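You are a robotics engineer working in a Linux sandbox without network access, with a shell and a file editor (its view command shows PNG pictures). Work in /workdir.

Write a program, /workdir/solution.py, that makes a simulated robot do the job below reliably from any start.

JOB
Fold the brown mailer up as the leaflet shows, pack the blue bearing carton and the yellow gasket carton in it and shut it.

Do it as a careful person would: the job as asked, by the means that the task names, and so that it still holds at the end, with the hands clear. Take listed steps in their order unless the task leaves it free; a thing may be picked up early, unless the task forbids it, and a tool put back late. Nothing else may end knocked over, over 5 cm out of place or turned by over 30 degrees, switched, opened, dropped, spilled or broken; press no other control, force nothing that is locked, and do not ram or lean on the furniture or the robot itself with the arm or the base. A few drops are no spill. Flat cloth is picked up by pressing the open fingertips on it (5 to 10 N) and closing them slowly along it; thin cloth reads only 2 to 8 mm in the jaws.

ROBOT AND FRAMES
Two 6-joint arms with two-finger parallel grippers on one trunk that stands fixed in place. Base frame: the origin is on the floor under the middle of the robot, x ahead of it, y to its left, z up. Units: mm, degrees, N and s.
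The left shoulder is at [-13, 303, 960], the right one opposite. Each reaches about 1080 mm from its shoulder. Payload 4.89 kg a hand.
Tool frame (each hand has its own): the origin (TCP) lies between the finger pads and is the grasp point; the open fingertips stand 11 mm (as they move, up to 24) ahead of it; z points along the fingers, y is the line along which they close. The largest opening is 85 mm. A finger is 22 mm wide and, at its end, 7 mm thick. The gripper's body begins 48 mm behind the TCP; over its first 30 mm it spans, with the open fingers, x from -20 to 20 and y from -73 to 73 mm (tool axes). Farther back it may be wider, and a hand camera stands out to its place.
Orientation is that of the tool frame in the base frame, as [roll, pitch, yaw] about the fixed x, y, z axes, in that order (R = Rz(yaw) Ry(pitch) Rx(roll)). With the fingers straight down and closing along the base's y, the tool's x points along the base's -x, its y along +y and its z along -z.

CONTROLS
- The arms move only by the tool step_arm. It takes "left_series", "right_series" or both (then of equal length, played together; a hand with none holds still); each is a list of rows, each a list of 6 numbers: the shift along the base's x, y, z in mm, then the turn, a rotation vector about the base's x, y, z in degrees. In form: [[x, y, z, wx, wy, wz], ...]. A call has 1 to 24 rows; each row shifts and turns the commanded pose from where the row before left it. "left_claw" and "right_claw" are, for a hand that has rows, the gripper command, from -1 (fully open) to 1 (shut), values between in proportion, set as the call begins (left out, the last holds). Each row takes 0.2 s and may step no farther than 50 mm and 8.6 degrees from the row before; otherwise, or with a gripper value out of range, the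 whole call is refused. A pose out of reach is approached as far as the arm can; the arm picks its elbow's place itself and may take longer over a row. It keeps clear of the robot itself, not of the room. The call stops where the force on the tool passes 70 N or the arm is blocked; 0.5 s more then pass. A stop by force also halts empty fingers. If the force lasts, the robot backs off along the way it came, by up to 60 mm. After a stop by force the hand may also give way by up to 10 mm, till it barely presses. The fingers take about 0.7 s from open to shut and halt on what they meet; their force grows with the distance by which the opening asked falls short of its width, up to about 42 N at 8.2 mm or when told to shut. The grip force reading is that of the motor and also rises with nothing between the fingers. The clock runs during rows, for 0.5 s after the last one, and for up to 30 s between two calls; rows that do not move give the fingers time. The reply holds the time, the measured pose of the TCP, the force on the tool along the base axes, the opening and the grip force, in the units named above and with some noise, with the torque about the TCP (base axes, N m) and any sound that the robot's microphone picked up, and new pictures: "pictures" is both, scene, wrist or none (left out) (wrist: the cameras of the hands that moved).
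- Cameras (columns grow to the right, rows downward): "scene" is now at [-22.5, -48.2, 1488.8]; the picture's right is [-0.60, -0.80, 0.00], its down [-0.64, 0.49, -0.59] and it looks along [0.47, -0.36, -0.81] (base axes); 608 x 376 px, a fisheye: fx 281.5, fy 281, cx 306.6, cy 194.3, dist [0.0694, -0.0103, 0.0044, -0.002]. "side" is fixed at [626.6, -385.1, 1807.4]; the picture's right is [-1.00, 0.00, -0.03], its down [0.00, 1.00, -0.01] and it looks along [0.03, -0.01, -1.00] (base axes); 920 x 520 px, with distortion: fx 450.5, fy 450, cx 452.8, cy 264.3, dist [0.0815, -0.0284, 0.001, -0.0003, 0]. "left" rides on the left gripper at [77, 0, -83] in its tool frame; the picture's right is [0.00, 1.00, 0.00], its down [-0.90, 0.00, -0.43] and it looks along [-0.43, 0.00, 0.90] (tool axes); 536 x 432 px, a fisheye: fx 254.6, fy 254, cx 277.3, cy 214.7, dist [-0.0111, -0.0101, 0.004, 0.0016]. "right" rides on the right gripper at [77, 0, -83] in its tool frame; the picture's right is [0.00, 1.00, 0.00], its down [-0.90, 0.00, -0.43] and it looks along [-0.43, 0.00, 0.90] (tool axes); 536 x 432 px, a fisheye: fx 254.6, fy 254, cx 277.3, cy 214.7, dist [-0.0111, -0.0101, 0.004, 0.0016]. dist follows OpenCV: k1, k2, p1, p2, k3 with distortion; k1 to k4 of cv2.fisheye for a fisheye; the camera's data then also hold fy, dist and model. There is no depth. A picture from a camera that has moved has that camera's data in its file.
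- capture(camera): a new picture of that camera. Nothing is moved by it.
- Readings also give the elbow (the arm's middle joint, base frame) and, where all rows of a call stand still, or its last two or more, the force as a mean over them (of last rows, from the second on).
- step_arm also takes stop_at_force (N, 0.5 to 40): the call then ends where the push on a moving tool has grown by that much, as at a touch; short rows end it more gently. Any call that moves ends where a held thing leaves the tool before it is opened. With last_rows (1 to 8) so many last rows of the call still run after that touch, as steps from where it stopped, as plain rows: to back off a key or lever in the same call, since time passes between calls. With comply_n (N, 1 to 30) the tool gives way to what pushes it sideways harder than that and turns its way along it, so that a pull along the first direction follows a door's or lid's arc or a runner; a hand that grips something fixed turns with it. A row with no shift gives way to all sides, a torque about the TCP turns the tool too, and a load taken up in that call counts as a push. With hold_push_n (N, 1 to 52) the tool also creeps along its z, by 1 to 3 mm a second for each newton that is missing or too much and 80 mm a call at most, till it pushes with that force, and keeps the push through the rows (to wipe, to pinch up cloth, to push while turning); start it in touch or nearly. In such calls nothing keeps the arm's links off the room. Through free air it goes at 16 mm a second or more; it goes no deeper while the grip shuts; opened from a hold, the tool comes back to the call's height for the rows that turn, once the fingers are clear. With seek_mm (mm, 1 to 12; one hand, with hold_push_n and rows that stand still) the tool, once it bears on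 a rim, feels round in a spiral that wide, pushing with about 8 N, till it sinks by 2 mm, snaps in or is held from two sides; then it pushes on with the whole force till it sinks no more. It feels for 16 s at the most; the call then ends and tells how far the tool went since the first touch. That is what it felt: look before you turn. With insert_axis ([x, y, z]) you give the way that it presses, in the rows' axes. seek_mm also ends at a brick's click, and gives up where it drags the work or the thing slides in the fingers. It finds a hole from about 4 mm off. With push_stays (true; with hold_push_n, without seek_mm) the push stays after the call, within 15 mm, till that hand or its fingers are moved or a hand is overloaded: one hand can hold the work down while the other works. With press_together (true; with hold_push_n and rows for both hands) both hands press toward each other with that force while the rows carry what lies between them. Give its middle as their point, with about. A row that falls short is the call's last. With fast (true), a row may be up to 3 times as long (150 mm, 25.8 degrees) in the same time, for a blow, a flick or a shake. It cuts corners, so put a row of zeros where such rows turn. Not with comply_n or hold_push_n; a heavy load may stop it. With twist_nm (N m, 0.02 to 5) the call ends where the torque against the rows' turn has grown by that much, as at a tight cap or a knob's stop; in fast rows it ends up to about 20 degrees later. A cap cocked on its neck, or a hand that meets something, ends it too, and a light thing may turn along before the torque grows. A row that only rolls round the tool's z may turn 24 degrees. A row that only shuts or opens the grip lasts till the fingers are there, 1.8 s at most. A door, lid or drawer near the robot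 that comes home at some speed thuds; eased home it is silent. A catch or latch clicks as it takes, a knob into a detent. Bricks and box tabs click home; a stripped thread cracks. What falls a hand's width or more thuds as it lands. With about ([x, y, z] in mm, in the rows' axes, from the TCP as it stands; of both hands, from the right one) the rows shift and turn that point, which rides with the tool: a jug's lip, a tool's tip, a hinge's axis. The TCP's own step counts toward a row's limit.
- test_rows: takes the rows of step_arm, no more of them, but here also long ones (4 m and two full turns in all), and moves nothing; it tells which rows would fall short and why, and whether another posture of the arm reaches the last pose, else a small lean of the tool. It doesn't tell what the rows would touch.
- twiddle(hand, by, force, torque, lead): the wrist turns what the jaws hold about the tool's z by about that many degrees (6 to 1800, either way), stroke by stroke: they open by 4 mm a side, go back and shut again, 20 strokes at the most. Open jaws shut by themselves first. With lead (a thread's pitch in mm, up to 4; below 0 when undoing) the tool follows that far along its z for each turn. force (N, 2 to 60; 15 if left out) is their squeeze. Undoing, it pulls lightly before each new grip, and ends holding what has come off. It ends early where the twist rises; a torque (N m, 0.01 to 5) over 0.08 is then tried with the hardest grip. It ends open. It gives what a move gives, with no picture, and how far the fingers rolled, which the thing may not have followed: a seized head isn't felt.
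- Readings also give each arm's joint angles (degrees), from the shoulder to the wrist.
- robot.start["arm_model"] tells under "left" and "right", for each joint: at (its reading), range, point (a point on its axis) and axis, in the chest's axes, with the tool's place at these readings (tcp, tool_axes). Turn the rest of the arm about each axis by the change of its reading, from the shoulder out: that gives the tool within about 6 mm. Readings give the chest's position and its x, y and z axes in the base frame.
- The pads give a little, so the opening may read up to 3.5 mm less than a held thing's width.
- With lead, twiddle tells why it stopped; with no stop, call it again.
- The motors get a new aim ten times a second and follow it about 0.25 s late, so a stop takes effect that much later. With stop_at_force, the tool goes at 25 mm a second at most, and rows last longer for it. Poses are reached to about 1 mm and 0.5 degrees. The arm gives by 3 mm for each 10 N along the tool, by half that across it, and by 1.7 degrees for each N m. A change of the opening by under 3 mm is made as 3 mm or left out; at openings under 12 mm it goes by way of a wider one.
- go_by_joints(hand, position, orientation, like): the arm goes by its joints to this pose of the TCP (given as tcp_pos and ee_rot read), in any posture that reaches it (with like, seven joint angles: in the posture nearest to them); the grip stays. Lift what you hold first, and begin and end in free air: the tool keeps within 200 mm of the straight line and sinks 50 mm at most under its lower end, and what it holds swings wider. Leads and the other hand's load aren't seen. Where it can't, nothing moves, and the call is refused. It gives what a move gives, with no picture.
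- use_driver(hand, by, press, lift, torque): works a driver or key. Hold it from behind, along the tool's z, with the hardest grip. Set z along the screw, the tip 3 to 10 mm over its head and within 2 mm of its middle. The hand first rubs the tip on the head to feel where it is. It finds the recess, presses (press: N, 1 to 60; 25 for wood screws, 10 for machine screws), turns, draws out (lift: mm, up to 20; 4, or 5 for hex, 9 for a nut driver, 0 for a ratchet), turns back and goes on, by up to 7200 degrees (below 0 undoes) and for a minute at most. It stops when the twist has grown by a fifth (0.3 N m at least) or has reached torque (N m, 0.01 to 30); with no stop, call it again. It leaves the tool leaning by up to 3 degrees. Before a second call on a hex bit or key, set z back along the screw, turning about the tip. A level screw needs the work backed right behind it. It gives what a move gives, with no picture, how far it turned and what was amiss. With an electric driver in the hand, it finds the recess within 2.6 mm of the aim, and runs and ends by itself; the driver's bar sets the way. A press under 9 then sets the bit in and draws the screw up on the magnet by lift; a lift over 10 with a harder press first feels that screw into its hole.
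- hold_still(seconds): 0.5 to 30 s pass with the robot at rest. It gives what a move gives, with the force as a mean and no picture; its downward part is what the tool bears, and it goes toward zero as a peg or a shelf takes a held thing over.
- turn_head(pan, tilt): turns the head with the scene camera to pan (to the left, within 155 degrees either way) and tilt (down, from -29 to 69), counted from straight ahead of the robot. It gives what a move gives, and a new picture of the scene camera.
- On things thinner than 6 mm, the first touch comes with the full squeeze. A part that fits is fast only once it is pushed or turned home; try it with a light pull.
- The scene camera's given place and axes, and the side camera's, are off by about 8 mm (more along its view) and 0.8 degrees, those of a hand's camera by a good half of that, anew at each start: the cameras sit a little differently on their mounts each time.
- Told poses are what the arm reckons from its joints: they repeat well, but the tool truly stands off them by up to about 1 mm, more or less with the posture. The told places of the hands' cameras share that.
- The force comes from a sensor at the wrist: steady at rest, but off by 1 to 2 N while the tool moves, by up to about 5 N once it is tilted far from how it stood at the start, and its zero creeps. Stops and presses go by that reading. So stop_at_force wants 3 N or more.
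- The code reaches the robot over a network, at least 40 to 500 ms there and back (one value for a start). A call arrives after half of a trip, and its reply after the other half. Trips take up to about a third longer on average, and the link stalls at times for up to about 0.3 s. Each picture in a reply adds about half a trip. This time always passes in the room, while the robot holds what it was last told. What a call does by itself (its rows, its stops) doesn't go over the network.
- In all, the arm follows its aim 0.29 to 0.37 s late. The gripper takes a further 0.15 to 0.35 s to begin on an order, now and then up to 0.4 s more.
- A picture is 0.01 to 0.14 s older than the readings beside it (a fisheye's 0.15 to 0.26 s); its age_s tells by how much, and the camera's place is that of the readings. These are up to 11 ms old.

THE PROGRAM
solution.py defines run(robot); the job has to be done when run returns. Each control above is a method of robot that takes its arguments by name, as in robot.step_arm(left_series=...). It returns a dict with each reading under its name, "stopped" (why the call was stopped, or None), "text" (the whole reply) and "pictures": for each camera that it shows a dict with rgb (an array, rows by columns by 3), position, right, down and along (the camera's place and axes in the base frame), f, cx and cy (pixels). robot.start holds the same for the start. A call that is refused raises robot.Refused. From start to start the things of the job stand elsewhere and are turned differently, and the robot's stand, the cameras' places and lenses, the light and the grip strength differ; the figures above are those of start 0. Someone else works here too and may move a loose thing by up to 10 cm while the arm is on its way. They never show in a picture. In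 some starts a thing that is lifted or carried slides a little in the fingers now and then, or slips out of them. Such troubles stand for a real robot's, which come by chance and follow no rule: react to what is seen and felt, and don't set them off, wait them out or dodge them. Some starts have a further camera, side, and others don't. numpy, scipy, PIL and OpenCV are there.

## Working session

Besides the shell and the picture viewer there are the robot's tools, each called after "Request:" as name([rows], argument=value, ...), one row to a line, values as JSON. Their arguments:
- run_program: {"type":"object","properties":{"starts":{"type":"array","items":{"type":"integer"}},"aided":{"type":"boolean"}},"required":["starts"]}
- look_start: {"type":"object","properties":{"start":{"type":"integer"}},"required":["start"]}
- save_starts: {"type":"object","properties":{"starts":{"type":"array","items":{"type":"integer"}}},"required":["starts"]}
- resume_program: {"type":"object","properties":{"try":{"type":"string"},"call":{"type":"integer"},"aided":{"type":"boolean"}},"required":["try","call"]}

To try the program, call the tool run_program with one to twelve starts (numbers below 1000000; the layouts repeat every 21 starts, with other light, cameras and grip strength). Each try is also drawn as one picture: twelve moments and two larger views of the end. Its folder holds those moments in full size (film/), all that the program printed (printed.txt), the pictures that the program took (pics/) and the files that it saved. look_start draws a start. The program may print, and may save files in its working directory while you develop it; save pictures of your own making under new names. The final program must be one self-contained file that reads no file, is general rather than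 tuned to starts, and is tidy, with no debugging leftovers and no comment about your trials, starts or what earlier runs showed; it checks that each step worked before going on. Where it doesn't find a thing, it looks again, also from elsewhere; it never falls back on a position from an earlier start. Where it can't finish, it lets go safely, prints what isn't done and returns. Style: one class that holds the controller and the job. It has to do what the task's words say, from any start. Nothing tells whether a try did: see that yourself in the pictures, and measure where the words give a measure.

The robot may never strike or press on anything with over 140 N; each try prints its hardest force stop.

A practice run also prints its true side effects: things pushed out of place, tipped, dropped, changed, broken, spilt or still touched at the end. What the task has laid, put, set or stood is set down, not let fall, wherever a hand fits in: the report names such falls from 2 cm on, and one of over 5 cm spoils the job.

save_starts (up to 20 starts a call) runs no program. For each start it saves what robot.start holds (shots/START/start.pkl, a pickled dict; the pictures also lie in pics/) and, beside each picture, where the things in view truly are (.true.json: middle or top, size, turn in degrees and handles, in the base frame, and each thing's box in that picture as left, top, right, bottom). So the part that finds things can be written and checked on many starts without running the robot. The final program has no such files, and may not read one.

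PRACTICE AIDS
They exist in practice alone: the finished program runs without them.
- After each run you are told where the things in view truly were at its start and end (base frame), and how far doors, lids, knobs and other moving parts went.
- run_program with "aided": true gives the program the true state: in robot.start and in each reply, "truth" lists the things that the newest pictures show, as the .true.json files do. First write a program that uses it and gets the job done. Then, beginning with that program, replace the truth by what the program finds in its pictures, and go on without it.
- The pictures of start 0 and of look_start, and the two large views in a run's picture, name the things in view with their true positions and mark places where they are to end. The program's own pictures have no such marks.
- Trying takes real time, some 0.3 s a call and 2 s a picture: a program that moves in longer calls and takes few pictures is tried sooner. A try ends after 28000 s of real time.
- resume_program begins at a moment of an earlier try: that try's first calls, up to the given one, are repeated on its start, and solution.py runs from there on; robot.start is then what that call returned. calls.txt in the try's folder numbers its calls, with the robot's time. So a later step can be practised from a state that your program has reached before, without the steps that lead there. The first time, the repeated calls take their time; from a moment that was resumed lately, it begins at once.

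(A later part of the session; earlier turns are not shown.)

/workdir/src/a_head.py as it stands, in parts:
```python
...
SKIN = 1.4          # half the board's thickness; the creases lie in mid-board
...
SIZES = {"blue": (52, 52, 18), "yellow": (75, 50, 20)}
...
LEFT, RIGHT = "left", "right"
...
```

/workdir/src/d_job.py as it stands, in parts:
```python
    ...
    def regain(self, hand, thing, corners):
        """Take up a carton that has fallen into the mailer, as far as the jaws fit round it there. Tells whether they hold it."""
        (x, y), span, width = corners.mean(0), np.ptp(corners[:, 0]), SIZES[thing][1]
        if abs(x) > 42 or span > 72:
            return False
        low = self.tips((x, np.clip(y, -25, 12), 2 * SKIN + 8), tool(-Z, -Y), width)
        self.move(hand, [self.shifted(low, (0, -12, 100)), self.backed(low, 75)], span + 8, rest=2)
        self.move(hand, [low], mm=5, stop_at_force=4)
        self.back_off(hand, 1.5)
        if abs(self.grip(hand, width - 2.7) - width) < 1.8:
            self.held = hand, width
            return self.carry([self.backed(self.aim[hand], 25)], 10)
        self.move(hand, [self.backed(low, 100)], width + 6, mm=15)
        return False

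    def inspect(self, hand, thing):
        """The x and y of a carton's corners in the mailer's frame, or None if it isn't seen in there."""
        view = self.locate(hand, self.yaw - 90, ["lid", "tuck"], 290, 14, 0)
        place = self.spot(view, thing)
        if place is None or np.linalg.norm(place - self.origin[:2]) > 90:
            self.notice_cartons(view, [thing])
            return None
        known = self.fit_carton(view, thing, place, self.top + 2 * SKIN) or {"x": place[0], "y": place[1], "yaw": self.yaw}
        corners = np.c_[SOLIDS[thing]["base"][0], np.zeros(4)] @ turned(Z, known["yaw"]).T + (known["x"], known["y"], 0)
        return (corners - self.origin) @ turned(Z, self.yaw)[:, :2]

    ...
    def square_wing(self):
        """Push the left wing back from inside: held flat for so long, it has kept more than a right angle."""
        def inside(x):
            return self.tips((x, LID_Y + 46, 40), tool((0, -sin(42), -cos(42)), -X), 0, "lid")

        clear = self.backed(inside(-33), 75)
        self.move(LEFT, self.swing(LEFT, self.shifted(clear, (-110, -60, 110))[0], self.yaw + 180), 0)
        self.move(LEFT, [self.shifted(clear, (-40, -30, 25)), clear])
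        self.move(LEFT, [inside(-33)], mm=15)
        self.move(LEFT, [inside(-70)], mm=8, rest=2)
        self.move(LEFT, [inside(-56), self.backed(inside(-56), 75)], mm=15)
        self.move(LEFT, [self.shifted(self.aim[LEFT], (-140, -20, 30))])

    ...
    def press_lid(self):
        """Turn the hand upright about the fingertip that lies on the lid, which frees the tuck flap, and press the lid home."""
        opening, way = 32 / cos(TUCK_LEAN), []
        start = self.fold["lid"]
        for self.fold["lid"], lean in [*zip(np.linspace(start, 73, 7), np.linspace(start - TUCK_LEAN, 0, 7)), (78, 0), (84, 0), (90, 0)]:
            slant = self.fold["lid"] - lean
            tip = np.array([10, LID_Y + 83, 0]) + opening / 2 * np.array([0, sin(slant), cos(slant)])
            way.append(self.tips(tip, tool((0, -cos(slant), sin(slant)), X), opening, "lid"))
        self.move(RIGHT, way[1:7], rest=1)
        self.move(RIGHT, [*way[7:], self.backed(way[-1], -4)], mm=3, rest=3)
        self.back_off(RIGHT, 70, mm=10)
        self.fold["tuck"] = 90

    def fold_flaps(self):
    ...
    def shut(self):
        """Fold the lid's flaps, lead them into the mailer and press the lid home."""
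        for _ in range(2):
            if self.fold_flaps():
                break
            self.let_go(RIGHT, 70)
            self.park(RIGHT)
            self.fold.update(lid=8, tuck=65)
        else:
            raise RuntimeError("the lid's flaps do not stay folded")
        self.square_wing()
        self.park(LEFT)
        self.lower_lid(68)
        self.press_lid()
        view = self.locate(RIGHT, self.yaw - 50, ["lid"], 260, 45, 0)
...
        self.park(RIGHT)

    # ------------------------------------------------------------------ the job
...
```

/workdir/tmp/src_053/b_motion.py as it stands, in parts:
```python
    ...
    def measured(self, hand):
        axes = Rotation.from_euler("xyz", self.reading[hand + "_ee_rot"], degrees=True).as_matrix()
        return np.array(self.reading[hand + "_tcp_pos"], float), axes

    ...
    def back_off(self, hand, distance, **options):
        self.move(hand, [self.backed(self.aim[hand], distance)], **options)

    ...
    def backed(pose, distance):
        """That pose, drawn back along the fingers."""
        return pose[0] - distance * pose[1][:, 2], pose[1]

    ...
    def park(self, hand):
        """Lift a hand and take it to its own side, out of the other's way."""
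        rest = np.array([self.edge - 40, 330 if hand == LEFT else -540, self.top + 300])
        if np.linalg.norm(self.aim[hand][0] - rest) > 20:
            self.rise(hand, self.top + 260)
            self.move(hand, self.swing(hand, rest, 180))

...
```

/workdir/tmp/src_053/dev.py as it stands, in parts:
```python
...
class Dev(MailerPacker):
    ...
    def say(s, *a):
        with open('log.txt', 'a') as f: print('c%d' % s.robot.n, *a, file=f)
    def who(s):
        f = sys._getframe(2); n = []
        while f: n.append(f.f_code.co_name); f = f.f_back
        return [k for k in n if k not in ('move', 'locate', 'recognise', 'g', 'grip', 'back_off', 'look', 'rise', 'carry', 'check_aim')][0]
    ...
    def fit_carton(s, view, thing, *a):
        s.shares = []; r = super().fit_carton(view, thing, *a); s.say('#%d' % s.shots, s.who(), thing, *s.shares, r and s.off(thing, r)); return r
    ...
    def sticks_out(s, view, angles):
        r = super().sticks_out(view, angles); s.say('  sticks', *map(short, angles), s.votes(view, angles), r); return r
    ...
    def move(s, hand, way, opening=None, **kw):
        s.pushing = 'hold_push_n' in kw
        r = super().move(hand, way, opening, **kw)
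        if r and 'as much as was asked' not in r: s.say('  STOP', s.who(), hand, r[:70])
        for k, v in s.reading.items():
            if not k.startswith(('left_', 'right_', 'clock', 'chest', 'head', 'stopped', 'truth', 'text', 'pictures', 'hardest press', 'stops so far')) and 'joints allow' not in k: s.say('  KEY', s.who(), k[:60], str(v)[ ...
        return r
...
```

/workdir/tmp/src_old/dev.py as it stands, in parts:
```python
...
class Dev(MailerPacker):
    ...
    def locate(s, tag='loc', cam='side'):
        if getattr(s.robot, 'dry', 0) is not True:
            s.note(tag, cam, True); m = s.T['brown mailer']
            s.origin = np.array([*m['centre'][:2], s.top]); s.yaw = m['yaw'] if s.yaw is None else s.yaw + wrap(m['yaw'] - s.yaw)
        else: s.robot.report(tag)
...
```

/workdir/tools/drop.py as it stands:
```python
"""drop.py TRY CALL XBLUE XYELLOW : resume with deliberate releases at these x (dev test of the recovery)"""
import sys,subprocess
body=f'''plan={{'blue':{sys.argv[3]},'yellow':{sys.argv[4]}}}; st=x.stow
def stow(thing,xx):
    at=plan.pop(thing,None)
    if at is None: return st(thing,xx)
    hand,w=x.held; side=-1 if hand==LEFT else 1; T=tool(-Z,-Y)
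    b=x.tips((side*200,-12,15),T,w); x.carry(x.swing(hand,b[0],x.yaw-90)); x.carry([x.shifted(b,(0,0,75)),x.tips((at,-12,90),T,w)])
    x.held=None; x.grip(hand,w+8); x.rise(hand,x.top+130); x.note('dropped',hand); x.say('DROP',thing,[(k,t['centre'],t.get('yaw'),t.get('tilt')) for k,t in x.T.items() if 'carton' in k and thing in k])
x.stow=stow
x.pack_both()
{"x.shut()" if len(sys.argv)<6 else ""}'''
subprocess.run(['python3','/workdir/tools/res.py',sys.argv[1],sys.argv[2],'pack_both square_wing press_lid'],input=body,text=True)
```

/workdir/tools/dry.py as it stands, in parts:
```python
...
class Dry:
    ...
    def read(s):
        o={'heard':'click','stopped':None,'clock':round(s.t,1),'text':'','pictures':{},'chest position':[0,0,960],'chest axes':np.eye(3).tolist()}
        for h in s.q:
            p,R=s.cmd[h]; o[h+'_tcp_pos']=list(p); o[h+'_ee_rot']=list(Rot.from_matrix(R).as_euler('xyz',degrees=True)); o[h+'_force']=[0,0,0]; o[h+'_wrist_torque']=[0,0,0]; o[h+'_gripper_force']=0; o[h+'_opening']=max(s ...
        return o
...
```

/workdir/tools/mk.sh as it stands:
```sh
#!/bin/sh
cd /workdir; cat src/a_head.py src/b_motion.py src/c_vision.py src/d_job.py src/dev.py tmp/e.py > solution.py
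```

```bash
cd /workdir; cut -c1-170 runs/056_start7/log.txt | grep -v "sticks\|[^t] [lr] 0.9\| [lr] 1.0"
```

```text
c220 #2 find_carton blue 0.77 (882 141 -19) err 0.6 0.9 0.1
c222 #3 pick blue 1.00 (882 141 -19) err 0.8 0.6 0.1
c232 dropped 683 -136 741 y-90 T0 liw=93 lwt=87 l=-10 riw=92 rwt=88 |L 0 -0 -1 60.5 |R -0 0 -0 29.9
c232 DROP blue [('blue bearing carton', [671.0, -116.0, 752.0], 2.0, 0)]
c235 #4 inspect l 0.98 (683 -136 -90) err -0.3 0.6 0.2 moved -0.7 0.5 0.0 l=-10/-10 t=1/-1
c235 #4 inspect blue 0.98 (671 -116 2) err 0.0 0.6 0.7
c247 #5 inspect l 0.97 (683 -136 -90) err 0.1 0.8 0.2 moved 0.4 0.2 -0.0 l=-10/-10 t=1/-1
c247 #5 inspect blue 0.85 (686 -153 2) err 0.9 1.6 -0.6
c254 #6 inspect l 0.99 (683 -143 -90) err -0.2 1.0 0.2 moved -0.3 -6.9 0.0 l=-10/-10 t=-2/-1
c254 #6 inspect blue 0.86 (685 -180 -1) err 0.9 1.0 0.2
c261 #7 inspect l 0.99 (683 -144 -90) err -0.4 0.6 0.3 moved -0.2 -1.3 0.1 l=-10/-10 t=-1/-1
c261 #7 inspect blue 0.89 (685 -187 -1) err 0.7 0.6 -0.0
c265 #8 find_carton yellow 1.00 (775 -723 -64) err 1.1 0.1 -0.1
c267 #9 pick yellow 1.00 (775 -723 -64) err 1.2 -0.2 0.1
c277 dropped 683 -144 741 y-90 T0 liw=93 lwt=87 l=-10 riw=92 rwt=88 |L 0 -0 -1 0.0 |R 1 -0 -1 58.1
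c277 DROP yellow [('yellow gasket carton', [669.0, -182.0, 771.0], 1.0, 0)]
c280 #10 inspect r 0.95 (683 -144 -90) err 0.2 0.0 0.3 moved 0.6 -0.6 -0.0 l=-10/-10 t=-1/-1
c280 #10 inspect yellow 0.54 None
c282 #11 inspect r 0.97 (683 -144 -90) err 0.2 -0.1 0.3 moved 0.0 -0.1 0.0 l=-10/-10 t=-1/-1
c282 #11 inspect yellow 0.53 None
c283 pack_both 683 -144 741 y-90 T0 liw=93 lwt=87 l=-10 riw=92 rwt=88 |L 0 -1 -1 0.0 |R 1 -0 -1 58.1
c285 #12 retake_front r 0.99 (683 -144 -90) err 0.5 0.2 0.4 moved 0.3 0.3 0.1 l=-10/-10 lw=-0/0 rw=1/1 t=-0/-1
c326 #13 fold_flaps l 0.85 (681 -145 -89) err 0.8 0.5 -0.3 moved -1.7 -0.7 0.3
c333 square_wing 682 -145 741 y-90 T0 bw=91 liw=93 llw=89 lwt=87 l=21 riw=92 rwt=88 tf=116 |L -2 -0 -2 0.0 |R 1 0 2 36.7
c339   OFF press_lid r [4.2 0.1 4.9] 1.9 [ 9.6 -1.3 24. ]
c341 press_lid 678 -144 741 y-89 T0 bw=91 liw=92 llw=89 lwt=87 l=91 riw=92 rwt=88 tf=89 |L 1 -0 -1 0.0 |R 0 -0 -1 35.7
c344 #14 shut r 0.97 (678 -144 -89) err 0.8 0.4 0.7 moved -3.1 0.9 1.0 l=95/91
c347 end 678 -144 741 y-89 T0 riw=92 rwt=88 |L 1 -1 -1 0.0 |R -1 0 -0 35.7
```

```bash
cd /workdir; export PYTHONPATH=tools:$PYTHONPATH; python3 - <<'E'
def sub(p,a,b):
    s=open(p).read(); assert s.count(a)==1,(p,a); open(p,'w').write(s.replace(a,b))
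J='src/d_job.py'
sub(J,'''        known = self.fit_carton(view, thing, place, self.top + 2 * SKIN) or {"x": place[0], "y": place[1], "yaw": self.yaw}
''','''        floor = self.top + 2 * SKIN
        known = (self.fit_carton(view, thing, place, floor) or self.fit_carton(view, thing, place, floor + SIZES["blue"][2])
                 or {"x": place[0], "y": place[1], "yaw": self.yaw + 90})
''')
sub(J,'if abs(x) > 42 or span > 72','if abs(x) > 45 or span > 72')
sub(J,'inside(-70)','inside(-68)')
sub(J,'''        self.move(RIGHT, [*way[7:], self.backed(way[-1], -4)], mm=3, rest=3)
        self.back_off(RIGHT, 70, mm=10)
        self.fold["tuck"] = 90
''','''        self.move(RIGHT, way[7:], mm=3)
        self.fold["tuck"] = 90
        for depth in (4, 7, 10):
            self.move(RIGHT, [self.backed(way[-1], -depth)], mm=3, rest=3)
            self.move(RIGHT, [self.backed(way[-1], 20)], mm=10, rest=2)
            self.move(RIGHT, [self.backed(way[-1], -4)], mm=4, stop_at_force=3)
            proud = self.measured(RIGHT)[0][2] - way[-1][0][2]
            if proud < 5:
                break
        self.back_off(RIGHT, 70, mm=15)
        return proud < 5
''')
sub(J,'''which frees the tuck flap, and press the lid home."""''','''which frees the tuck flap, and press the lid home.

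        Tells whether a light touch then finds the lid level with the walls.
        """''')
sub(J,'''        self.press_lid()
        view = self.locate(RIGHT, self.yaw - 50, ["lid"], 260, 45, 0)
        if self.fold["lid"] < 86 or self.sticks_out(view, {"lid": 50, "tuck": 55}):
            raise RuntimeError("the lid does not stay shut")
        self.park(RIGHT)
''','''        level = self.press_lid()
        view = self.locate(RIGHT, self.yaw - 50, (), 260, 45, 0)
        self.park(RIGHT)
        if not level or self.sticks_out(view, {"lid": 50, "tuck": 55}):
            raise RuntimeError("the lid does not stay shut")
''')
sub('src/dev.py','''        if r and 'as much as was asked' not in r''','''        if 'stop_at_force' in kw and s.who() in ('press_lid', 'regain'): s.say('  touch', s.who(), bool(r), '%.1f' % (s.measured(hand)[0][2] - way[-1][0][2]))
        if r and 'as much as was asked' not in r''')
E
python3 tools/drop.py 051_start7 213 88 35
```

```text
restored fold_sides
```

Request:
resume_program(try="runs/051_start7", call=213, aided=true)

```text
start 7: the program ran to its end; ended at 742 s after 137 calls; force stops 0; side effects: spares bearing was dropped, not set down; blue bearing carton was let fall 6 cm into its place; picture: runs/057_start7/film.png
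truly, at the start (base frame, mm): brown mailer middle [762.0, -360.0, 741.0], turned -48.0 degrees; blue bearing carton middle [753.0, -29.0, 749.0], turned -46.0 degrees; brown mailer inside top [765.0, -357.0, 743.0], turned -48.0 degrees; yellow gasket carton middle [775.0, -723.0, 750.0], turned -64.0 degrees; brown mailer left front ear middle [621.0, -333.0, 741.0], turned to -0.0 degrees (shut 90.0, open 0.0); brown mailer front wall middle [698.0, -419.0, 741.0], turned to 0.0 degrees (shut 90.0, open 0.0); brown mailer left outer wall middle [678.0, -267.0, 741.0], turned to -0.0 degrees (shut 90.0, open 0.0); brown mailer right front ear middle [776.0, -503.0, 741.0], turned to -0.0 degrees (shut 90.0, open 0.0)
truly, at the end (base frame, mm): brown mailer middle [681.0, -138.0, 741.0], turned -89.0 degrees; blue bearing carton middle [661.0, -178.0, 752.0], turned 0.0 degrees; brown mailer inside top [685.0, -138.0, 743.0], turned -89.0 degrees; yellow gasket carton middle [678.0, -116.0, 753.0], turned -1.0 degrees; brown mailer right wall top middle [682.0, -228.0, 805.0], turned to 88.5 degrees (shut 90.0, open 0.0); brown mailer right outer wall middle [682.0, -231.0, 773.0], turned to 89.6 degrees (shut 90.0, open 0.0); brown mailer right inner wall middle [682.0, -224.0, 774.0], turned to 90.8 degrees (shut 90.0, open 0.0); brown mailer right lid wing middle [683.0, -220.0, 779.0], turned to 90.4 degrees (shut 90.0, open 0.0)
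truly, parts that move: brown mailer left front ear turns from 90 (shut) to 0 (open) degrees: -0 at the start, -0 to 89.5 on the way, 89.5 at the end; brown mailer front wall turns from 90 (shut) to 0 (open) degrees: 0 at the start, 0 to 91.2 on the way, 89.2 at the end; brown mailer left outer wall turns from 90 (shut) to 0 (open) degrees: -0 at the start, -0 to 89.6 on the way, 89.6 at the end; brown mailer right front ear turns from 90 (shut) to 0 (open) degrees: -0 at the start, -0 to 89.5 on the way, 89.5 at the end; brown mailer right wall top turns from 90 (shut) to 0 (open) degrees: 87.6 at the start, 87.6 to 88.5 on the way, 88.5 at the end; brown mailer right inner wall turns from 90 (shut) to 0 (open) degrees: 91.8 at the start, 90.8 to 91.8 on the way, 90.8 at the end; brown mailer right outer wall turns from 90 (shut) to 0 (open) degrees: 89.6 at the start, 89.6 to 89.6 on the way, 89.6 at the end; brown mailer right lid wing turns from 90 (shut) to 0 (open) degrees: 0.6 at the start, 0.6 to 167.8 on the way, 90.4 at the end
```

```bash
cd /workdir; cut -c1-170 runs/057_start7/log.txt | grep -v "sticks\| [lr] 0.9\| [lr] 1.0"
```

```text
c220 #2 find_carton blue 0.79 (882 141 -19) err 0.9 0.7 0.0
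c222 #3 pick blue 1.00 (882 141 -19) err 0.8 0.5 0.0
c232 dropped 683 -137 741 y-90 T0 liw=93 lwt=87 l=-10 riw=91 rwt=88 |L 0 -0 -1 60.5 |R 0 0 0 29.9
c232 DROP blue [('blue bearing carton', [671.0, -177.0, 752.0], 0.0, 180)]
c235 #4 inspect blue 1.00 (671 -177 0) err 0.7 1.1 0.4
c237   touch regain True 14.4
c243 #5 inspect blue 0.99 (672 -176 90)
c247 #6 find_carton yellow 1.00 (776 -723 116)
c249 #7 pick yellow 0.53 None
c256 #10 find_carton yellow 1.00 (745 -650 116)
c258 #11 pick yellow 1.00 (745 -650 116)
c268 dropped 683 -137 741 y-90 T0 liw=93 lwt=87 l=-10 riw=91 rwt=88 |L 0 -0 -1 58.5 |R 0 -0 -2 58.1
c268 DROP yellow [('yellow gasket carton', [670.0, -171.0, 771.0], 3.0, 0)]
c271 #12 inspect yellow 0.55 None
c271 #12 inspect yellow 1.00 (670 -171 3) err 2.2 0.2 0.0
c273   touch regain True 12.7
c283 #13 inspect yellow 1.00 (686 -115 -2) err 2.1 -0.2 0.9
c284 pack_both 683 -137 741 y-90 T0 liw=93 lwt=87 l=-10 rwt=88 |L 0 -0 -1 58.5 |R -0 -0 -1 56.4
c327 #15 fold_flaps l 0.83 (681 -139 -89) err 0.1 1.1 -0.4 moved -2.4 -1.0 0.2
c334 square_wing 682 -138 741 y-90 T0 bw=91 liw=93 llw=91 lwt=87 l=21 rwt=88 tf=116 |L -2 -0 -2 0.0 |R 1 -0 2 36.7
c343   touch press_lid True 3.4
c345 press_lid 681 -138 741 y-89 T0 bw=91 liw=93 llw=91 lwt=87 l=91 rwt=88 tf=88 |L 1 -1 -1 0.0 |R 1 0 -1 35.4
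c350 end 681 -138 741 y-89 T0 rwt=88 |L 0 -1 -1 0.0 |R -0 0 -1 35.4
```

```bash
cd /workdir && ls src tools tmp | head -100 && wc -l src/*.py
```

```text
src:
a_head.py
b_motion.py
c_vision.py
d_job.py
dev.py

tmp:
a.png
avg.png
avg.py
avg2.py
b.png
bf.py
c.py
e.py
e_full.py
e_part.py
edges.json
g.py
k.py
lf.py
m.png
src_048
src_050
src_051
src_053
src_old
tb.py
v.png
v1.py
v2.py
v3.py
v4.py
w1.py
w2.py
y1.py
y2.py
y3.py
y4.py

tools:
cam.py
chk.py
col.py
drop.py
dry.py
dry2.py
gp.py
kin.py
lib0.py
lib1.py
m.py
mk.sh
res.py
shot.py
sum.py
summ.py
vis.py
  192 src/a_head.py
  161 src/b_motion.py
  274 src/c_vision.py
  699 src/d_job.py
   94 src/dev.py
 1420 total
```

```bash
cd /workdir && cat src/a_head.py src/b_motion.py
```

```text
"""Fold a roll-end mailer from its flat blank, pack two cartons in it and shut it."""
import contextlib
import itertools
import re

import cv2
import numpy as np
from scipy.spatial.transform import Rotation

# The mailer, in mm. Its frame: origin under the middle of the base, x to its right wall, y to the lid.
SKIN = 1.4          # half the board's thickness; the creases lie in mid-board
HALF_X, HALF_Y = 93.2, 56.5
WALL = 62.8         # height of the front and back walls
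SIDE, RIM = 63.1, 6.7   # height of an outer side wall, width of the top of the double wall
EAR_X, WING_X = 89.8, 81.9
LID_Y, TUCK_Y = 119.3, 229.1   # the creases of the lid and its tuck flap on the flat blank

X, Y, Z = np.eye(3)


def mirrored(points):
    return points + [(-x, y) for x, y in points[::-1]]


# The blank's panels as they lie flat: the panel that each hangs on, a point of that crease, the way
# from the crease into the panel, and its outline.
PANELS = {
    "base": (None, (0, 0), (0, 1), mirrored([(HALF_X, -HALF_Y), (HALF_X, HALF_Y)])),
    "front": ("base", (0, -HALF_Y), (0, -1), mirrored([(90, -HALF_Y), (90, -120), (10.5, -120), (7.5, -112.5), (1, -109.5)])[::-1]),
    "back": ("base", (0, HALF_Y), (0, 1), mirrored([(90, HALF_Y), (90, 119.3)])),
    "lid": ("back", (0, 119.3), (0, 1), mirrored([(82, 119.3), (82, 229.1)])),
    "tuck": ("lid", (0, 229.1), (0, 1), mirrored([(77, 229.1), (77, 265), (75.5, 272.5), (71, 279.5), (64.5, 284), (57, 285.5)])),
}
for s, hand in ((-1, "left"), (1, "right")):
    ear = [(EAR_X, 59.5), (140, 59.5), (142, 62), (142, 101), (117, 115.5), (EAR_X, 117.3)]
    for name, (parent, x, outline) in {
        "outer": ("base", HALF_X, [(HALF_X, -57.5), (156.3, -57.5), (156.3, 57.5), (HALF_X, 57.5)]),
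        "top": (hand + " outer", 156.3, [(156.3, -53.5), (163, -53.5), (163, 53.5), (156.3, 53.5)]),
        "inner": (hand + " top", 163, [(163, -53.5), (223, -50.5), (223, -39), (225.7, -37), (225.7, -21), (223, -19),
                                       (223, 19), (225.7, 21), (225.7, 37), (223, 39), (223, 50.5), (163, 53.5)]),
        "back ear": ("back", EAR_X, ear),
        "front ear": ("front", EAR_X, [(x, -y) for x, y in ear[::-1]]),
        "wing": ("lid", WING_X, [(WING_X, 121), (90, 123), (104, 130), (116.5, 140.5), (135.5, 168), (135.5, 202), (WING_X, 223)]),
    }.items():
        PANELS[f"{hand} {name}"] = (parent, (s * x, 0), (s, 0), [(s * x, y) for x, y in outline][::s])

# The things of the job as sets of prisms: outline and height.
SIZES = {"blue": (52, 52, 18), "yellow": (75, 50, 20)}
SOLIDS = {name: {"base": (mirrored([(x / 2, -y / 2), (x / 2, y / 2)]), z)} for name, (x, y, z) in SIZES.items()}
SOLIDS["mailer"] = {name: (panel[3], 2 * SKIN) for name, panel in PANELS.items()}

LEFT, RIGHT = "left", "right"
SIDES = {-1: LEFT, 1: RIGHT}
OTHER = {LEFT: RIGHT, RIGHT: LEFT}
ARM_BASES = {LEFT: np.array([60, 420, 960]), RIGHT: np.array([60, -420, 960])}
CAMERA = np.array([77, 0, -83])     # a hand camera's place in the tool's frame
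GRIPPER = np.array([24, 76, 75])    # the room that the open gripper needs about its TCP
SIGHT = 9                           # a line of sight at this angle to the fingers passes well clear of them
MOUNT = [f"mount {k}" for k in range(6)]    # how far a camera sits off its told pose: mm, then degrees

OVER_LEFT, OVER_RIGHT = (-1, 48, 21), (1, 36, 28)   # pinches on the front wall: side, x, lean to that side
# How the left fingertips sweep the back wall up: its angle, their distance from the crease, their pitch.
BACK_SWEEP = [(0, 55, 22), (15, 55, 22), (30, 55, 24), (45, 55, 28), (60, 55, 35), (75, 55, 42), (90, 55, 48), (105, 55, 52),
              (116, 55, 56), (130, 55, 60), (145, 55, 66)]
TUCK = 115                          # the tuck flap's angle as it enters the mailer
TUCK_LEAN = 26                      # the angle between the lid and the fingers that hold its corner with the tuck flap

# The map of the table top: x and y of its cells.
CELL = 4
MAP = np.stack(np.meshgrid(np.arange(300, 1400, CELL), np.arange(-1200, 600, CELL)), -1)


def cos(angle):
    return np.cos(np.radians(angle))


def sin(angle):
    return np.sin(np.radians(angle))


def wrap(angle, period=360):
    return (angle + period / 2) % period - period / 2


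def unit(vector):
    return np.asarray(vector, float) / np.linalg.norm(vector)


def turned(axis, angle):
    return Rotation.from_rotvec(unit(axis) * np.radians(angle)).as_matrix()


def tool(along, camera):
    """Tool axes with the fingers pointing `along` and the hand camera on the side `camera`."""
    z = unit(along)
    x = unit(np.asarray(camera, float) - np.dot(camera, z) * z)
    return np.column_stack([x, np.cross(z, x), z])


def downward(bearing, lean=0):
    """Fingers down, the hand camera toward that bearing and the hand leaning to that side."""
    toward = np.array([cos(bearing), sin(bearing), 0])
    return tool(-cos(lean) * Z - sin(lean) * toward, toward)


def bearing_of(axes):
    """The side on which the hand camera is."""
    return np.degrees(np.arctan2(axes[1, 0], axes[0, 0]))


def reach(opening):
    """How far the fingertips stand ahead of the TCP."""
    return np.interp(opening, [0, 10, 30, 42, 52, 65, 75, 85], [23.5, 23.7, 22.8, 21.6, 19.8, 17, 14.1, 10.7])


def folded(angles):
    """For each panel, the turn and shift that take it from the flat blank to its place at these crease angles."""
    places = {None: (np.eye(3), np.zeros(3))}
    for name, (parent, crease, inward, _) in PANELS.items():
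        turn, pivot = turned((inward[1], -inward[0], 0), angles.get(name, 0)), np.array([*crease, SKIN])
        axes, shift = places[parent]
        places[name] = axes @ turn, shift + axes @ (pivot - turn @ pivot)
    return places


def placed(thing, known):
    """The turns and shifts that put a thing's prisms in the base frame."""
    frame, origin = turned(Z, known["yaw"]), np.array([known["x"], known["y"], known["z"]])
    places = [folded(known)["base"]] if thing in SIZES else list(folded(known).values())[1:]
    return np.array([frame @ axes for axes, _ in places]), np.array([frame @ shift + origin for _, shift in places])


def rims(thing):
    """Points along the rims of a thing's prisms, as rows: prism, point, direction, -1 below or 1 on top."""
    rows = []
    for index, (outline, height) in enumerate(SOLIDS[thing].values()):
        corners = np.array(outline, float)
        for start, end in zip(corners, np.roll(corners, -1, 0)):
            length = np.linalg.norm(end - start)
            for k in np.arange(2.5, length - 2, 1.5 if thing in SIZES else 4) / length:
                point, along = start + k * (end - start), (end - start) / length
                rows += [(index, *point, 0, *along, 0, -1), (index, *point, height, *along, 0, 1)]
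    return np.array(rows)


def posed(rows, places):
    """The points of rows of rims() in the base frame, for prisms at these places, and the axes of each one's prism."""
    axes, shifts = (part[rows[:, 0].astype(int)] for part in places)
    return np.einsum("nij,nj->ni", axes, rows[:, 1:4]) + shifts, axes


def eye(view, known):
    """The place and axes of a picture's camera, corrected for the way that it sits on its mount."""
    offset = np.array([known[f"{view['hand']} {name}"] for name in MOUNT])
    axes = np.column_stack([view["right"], view["down"], view["along"]])
    return view["position"] + axes @ offset[:3], axes @ Rotation.from_rotvec(offset[3:], degrees=True).as_matrix()


def project(view, known, points):
    """Where points appear in a fisheye picture."""
    place, axes = eye(view, known)
    rays = (points - place) @ axes
    off_axis = np.linalg.norm(rays[..., :2], axis=-1, keepdims=True) + 1e-9
    angle = np.arctan2(off_axis, rays[..., 2:])
    angle = angle * np.polyval([*view["dist"][::-1], 1], angle ** 2)
    return rays[..., :2] / off_axis * angle * [view["f"], view["fy"]] + [view["cx"], view["cy"]]


def sample(image, pixels):
    return cv2.remap(image.astype(np.float32), pixels.astype(np.float32), None, cv2.INTER_LINEAR)


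def on_plane(place, points, height):
    """x and y at which the lines of sight from `place` to the points meet a level plane."""
    rays = points - place
    return place[:2] + rays[..., :2] * (height - place[2]) / np.minimum(rays[..., 2:], -1)


def silhouette(thing, known, place, corner, cell, shape):
    """The cells of the table's plane that a thing hides from an eye at `place`."""
    mask = np.zeros(shape, np.uint8)
    for (outline, height), axes, shift in zip(SOLIDS[thing].values(), *placed(thing, known)):
        low, high = [(on_plane(place, np.c_[outline, np.full(len(outline), z)] @ axes.T + shift, known["z"]) - corner) / cell
                     for z in (0, height)]
        for face in [low, high, *np.stack([low, np.roll(low, 1, 0), np.roll(high, 1, 0), high], 1)]:
            cv2.fillPoly(mask, [np.round(np.clip(face, -1e4, 1e4) * 16).astype(np.int32)], 1, shift=4)
    return mask


class MailerPacker:
    """The right hand holds and turns the mailer at the table's edge, the left hand folds it."""

    def __init__(self, robot):
        self.robot = robot
        self.reading = robot.start
        self.aim = {hand: self.measured(hand) for hand in (LEFT, RIGHT)}
        self.top = None         # height of the table
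        self.edge = None        # x of its front edge
        self.ends = None        # y of its right and left ends
        self.cartons = {}       # where each was last seen
        self.held = None        # the hand that holds one
        self.pinch = None       # how the right hand holds the front wall: from which side, how far out, at what lean
        self.origin = None      # the mailer's frame
        self.yaw = None
        self.fold = {}          # its creases' angles
        self.clicks = 0
        self.mounts = {f"{hand} {name}": 0.0 for hand in self.aim for name in MOUNT}
        self.calibrated = False
        self.green, self.light = {}, {}     # the table's tint and brightness in each camera
        self.rims = {thing: rims(thing) for thing in SOLIDS}

    # ------------------------------------------------------------------ motion

    def measured(self, hand):
        axes = Rotation.from_euler("xyz", self.reading[hand + "_ee_rot"], degrees=True).as_matrix()
        return np.array(self.reading[hand + "_tcp_pos"], float), axes

    def rows(self, hand, way, mm, deg, rest):
        """Rows that lead the hand through the poses of `way`, with the pose after each row."""
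        place, axes = self.aim[hand]
        rows, poses = [], []
        for goal, goal_axes in way:
            shift = goal - place
            turn = Rotation.from_matrix(goal_axes @ axes.T).as_rotvec(degrees=True)
            count = int(max(1, np.ceil(np.linalg.norm(shift) / mm), np.ceil(np.linalg.norm(turn) / deg)))
            for k in np.arange(1, count + 1) / count:
                rows.append([float(v) for v in np.r_[shift, turn] / count])
                poses.append((place + k * shift, Rotation.from_rotvec(k * turn, degrees=True).as_matrix() @ axes))
            place, axes = goal, goal_axes
        return rows + [[0.0] * 6] * rest, poses + poses[-1:] * rest

    def commanded(self, hand):
        """The pose that the arm is being held to: where it stands, less what it has given to the load."""
        place, axes = self.measured(hand)
        load = np.asarray(self.reading[hand + "_force"]) @ axes
        return place - axes @ (load * [0.15, 0.15, 0.3]) * (np.linalg.norm(load) > 6), axes

    def move(self, hand, way, opening=None, mm=45, deg=8, rest=0, laden=False, **options):
        """Lead a hand through poses of its TCP. Tells why it was stopped, or None."""
        rows, poses = self.rows(hand, way or [self.aim[hand]], mm, deg, rest)
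        if opening is not None:
            options[hand + "_claw"] = float(np.clip(1 - opening / 42.5, -1, 1))
        while rows:
            self.reading = self.robot.step_arm(**{hand + "_series": rows[:24]}, **options)
            self.clicks += str(self.reading.get("heard")).count("click")
            stopped = self.reading["stopped"]
            if stopped:
                self.aim = {either: self.commanded(either) for either in self.aim}
                if laden or "left the tool" not in stopped:
                    return stopped
                # Board that slides off a finger halts the arm as if a load had been lost.
                done = min(int(re.search(r"row (\d+)", stopped).group(1)), len(poses) - 1)
                rows, poses = self.rows(hand, poses[done:], mm, deg, 0)
                continue
            short = [text for key, text in self.reading.items() if "out of reach" in key]
            if short:
                self.aim[hand] = self.measured(hand)
                raise RuntimeError(f"the {hand} hand fell short: {short[0]}")
            self.aim[hand] = poses[:24][-1]
            rows, poses = rows[24:], poses[24:]
        if way and opening is None:
            self.check_aim(hand)
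        return None

    def check_aim(self, hand):
        """Presses and stops shift the commanded pose; an unloaded hand shows where it is."""
        place, axes = self.measured(hand)
        unloaded = np.linalg.norm(self.reading[hand + "_force"]) < 6 and np.linalg.norm(self.reading[hand + "_wrist_torque"]) < 0.5
        if unloaded and np.linalg.norm(place - self.aim[hand][0]) > 2:
            self.aim[hand] = place, axes

    def back_off(self, hand, distance, **options):
        self.move(hand, [self.backed(self.aim[hand], distance)], **options)

    def grip(self, hand, opening):
        """Set the jaws and tell the opening that they reached."""
        self.move(hand, [], opening, rest=4)
        return self.reading[hand + "_opening"]

    def shifted(self, pose, shift):
        """That pose, moved along the mailer's axes."""
        return pose[0] + turned(Z, self.yaw) @ np.asarray(shift, float), pose[1]

    @staticmethod
    def backed(pose, distance):
        """That pose, drawn back along the fingers."""
        return pose[0] - distance * pose[1][:, 2], pose[1]

    def swing(self, hand, place, bearing, lean=0):
        """Poses to downward(bearing, lean) at `place`; the camera never passes the bearing where the wrist's roll ends."""
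        start, axes = self.aim[hand]
        upright = Rotation.align_vectors([-Z], [axes[:, 2]])[0].as_matrix() @ axes
        now = self.unwound(hand, start, bearing_of(upright))
        goal = self.unwound(hand, place, bearing)
        slant = Rotation.from_matrix(axes @ upright.T).as_rotvec()
        return [(start + k * (np.asarray(place, float) - start),
                 Rotation.from_rotvec((1 - k) * slant).as_matrix() @ downward(now + k * (goal - now), k * lean))
                for k in (1 / 3, 2 / 3, 1)]

    @staticmethod
    def homeward(hand, place):
        """The bearing from `place` to the arm's own base."""
        x, y = ARM_BASES[hand][:2] - place[:2]
        return np.degrees(np.arctan2(y, x)) % 360

    def unwound(self, hand, place, bearing):
        """That bearing, counted within half a turn of the homeward one."""
        return self.homeward(hand, place) + wrap(bearing - self.homeward(hand, place))

    @staticmethod
    def stretch(hand, pose):
        """How far the wrist is from the arm's base in that pose; the arm is nearly straight at 910."""
        return np.linalg.norm(pose[0] - 242 * pose[1][:, 2] - ARM_BASES[hand])

    def rise(self, hand, height):
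        """Lift a hand that is below that height, drawing it in as far as the arm needs."""
        place, axes = self.aim[hand]
        if place[2] < height - 5:
            place = np.array([*place[:2], height])
            while self.stretch(hand, (place, axes)) > 895:
                place = place + 5 * unit((ARM_BASES[hand] - place) * [1, 1, 0])
            self.move(hand, [(place, axes)])

    def park(self, hand):
        """Lift a hand and take it to its own side, out of the other's way."""
        rest = np.array([self.edge - 40, 330 if hand == LEFT else -540, self.top + 300])
        if np.linalg.norm(self.aim[hand][0] - rest) > 20:
            self.rise(hand, self.top + 260)
            self.move(hand, self.swing(hand, rest, 180))

    # ------------------------------------------------- poses in the mailer's frame

    def tips(self, point, axes, opening=0, panel="base"):
        """The TCP's pose that puts the middle between the fingertips at that point, which folds with the panel."""
        turn, shift = folded(self.fold)[panel]
        frame = turned(Z, self.yaw)
        axes = frame @ turn @ axes
        return self.origin + frame @ (turn @ np.asarray(point, float) + shift) - reach(opening) * axes[:, 2], axes

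    def touching(self, point, normal, axes):
        """The pose in which the shut fingertips' nearest corner lies on a panel at that mid-board point."""
        normal = np.asarray(normal, float)
        corner = np.clip(normal @ axes[:, :2] / 0.15, -1, 1) * [11, 7]
        return self.tips(np.asarray(point, float) + SKIN * normal + axes[:, :2] @ corner, axes)

    def on_lid_flap(self, crease, flat, angle, radius, axes, opening):
        """The pose in which the finger on the lid's inner side bears on the outside of a wing or the tuck flap."""
        normal = sin(angle) * flat - cos(angle) * Z
        point = np.asarray(crease, float) + radius * (cos(angle) * flat + sin(angle) * Z) + SKIN * (normal + Z)
        corner = np.clip(normal @ axes[:, :2] / 0.15, -1, 1) * [11, 3.75]
        finger = np.sign(axes[2, 1]) * (opening / 2 + 3.75)
        return self.tips(point + axes[:, :2] @ corner - finger * axes[:, 1], axes, opening, "lid")
```

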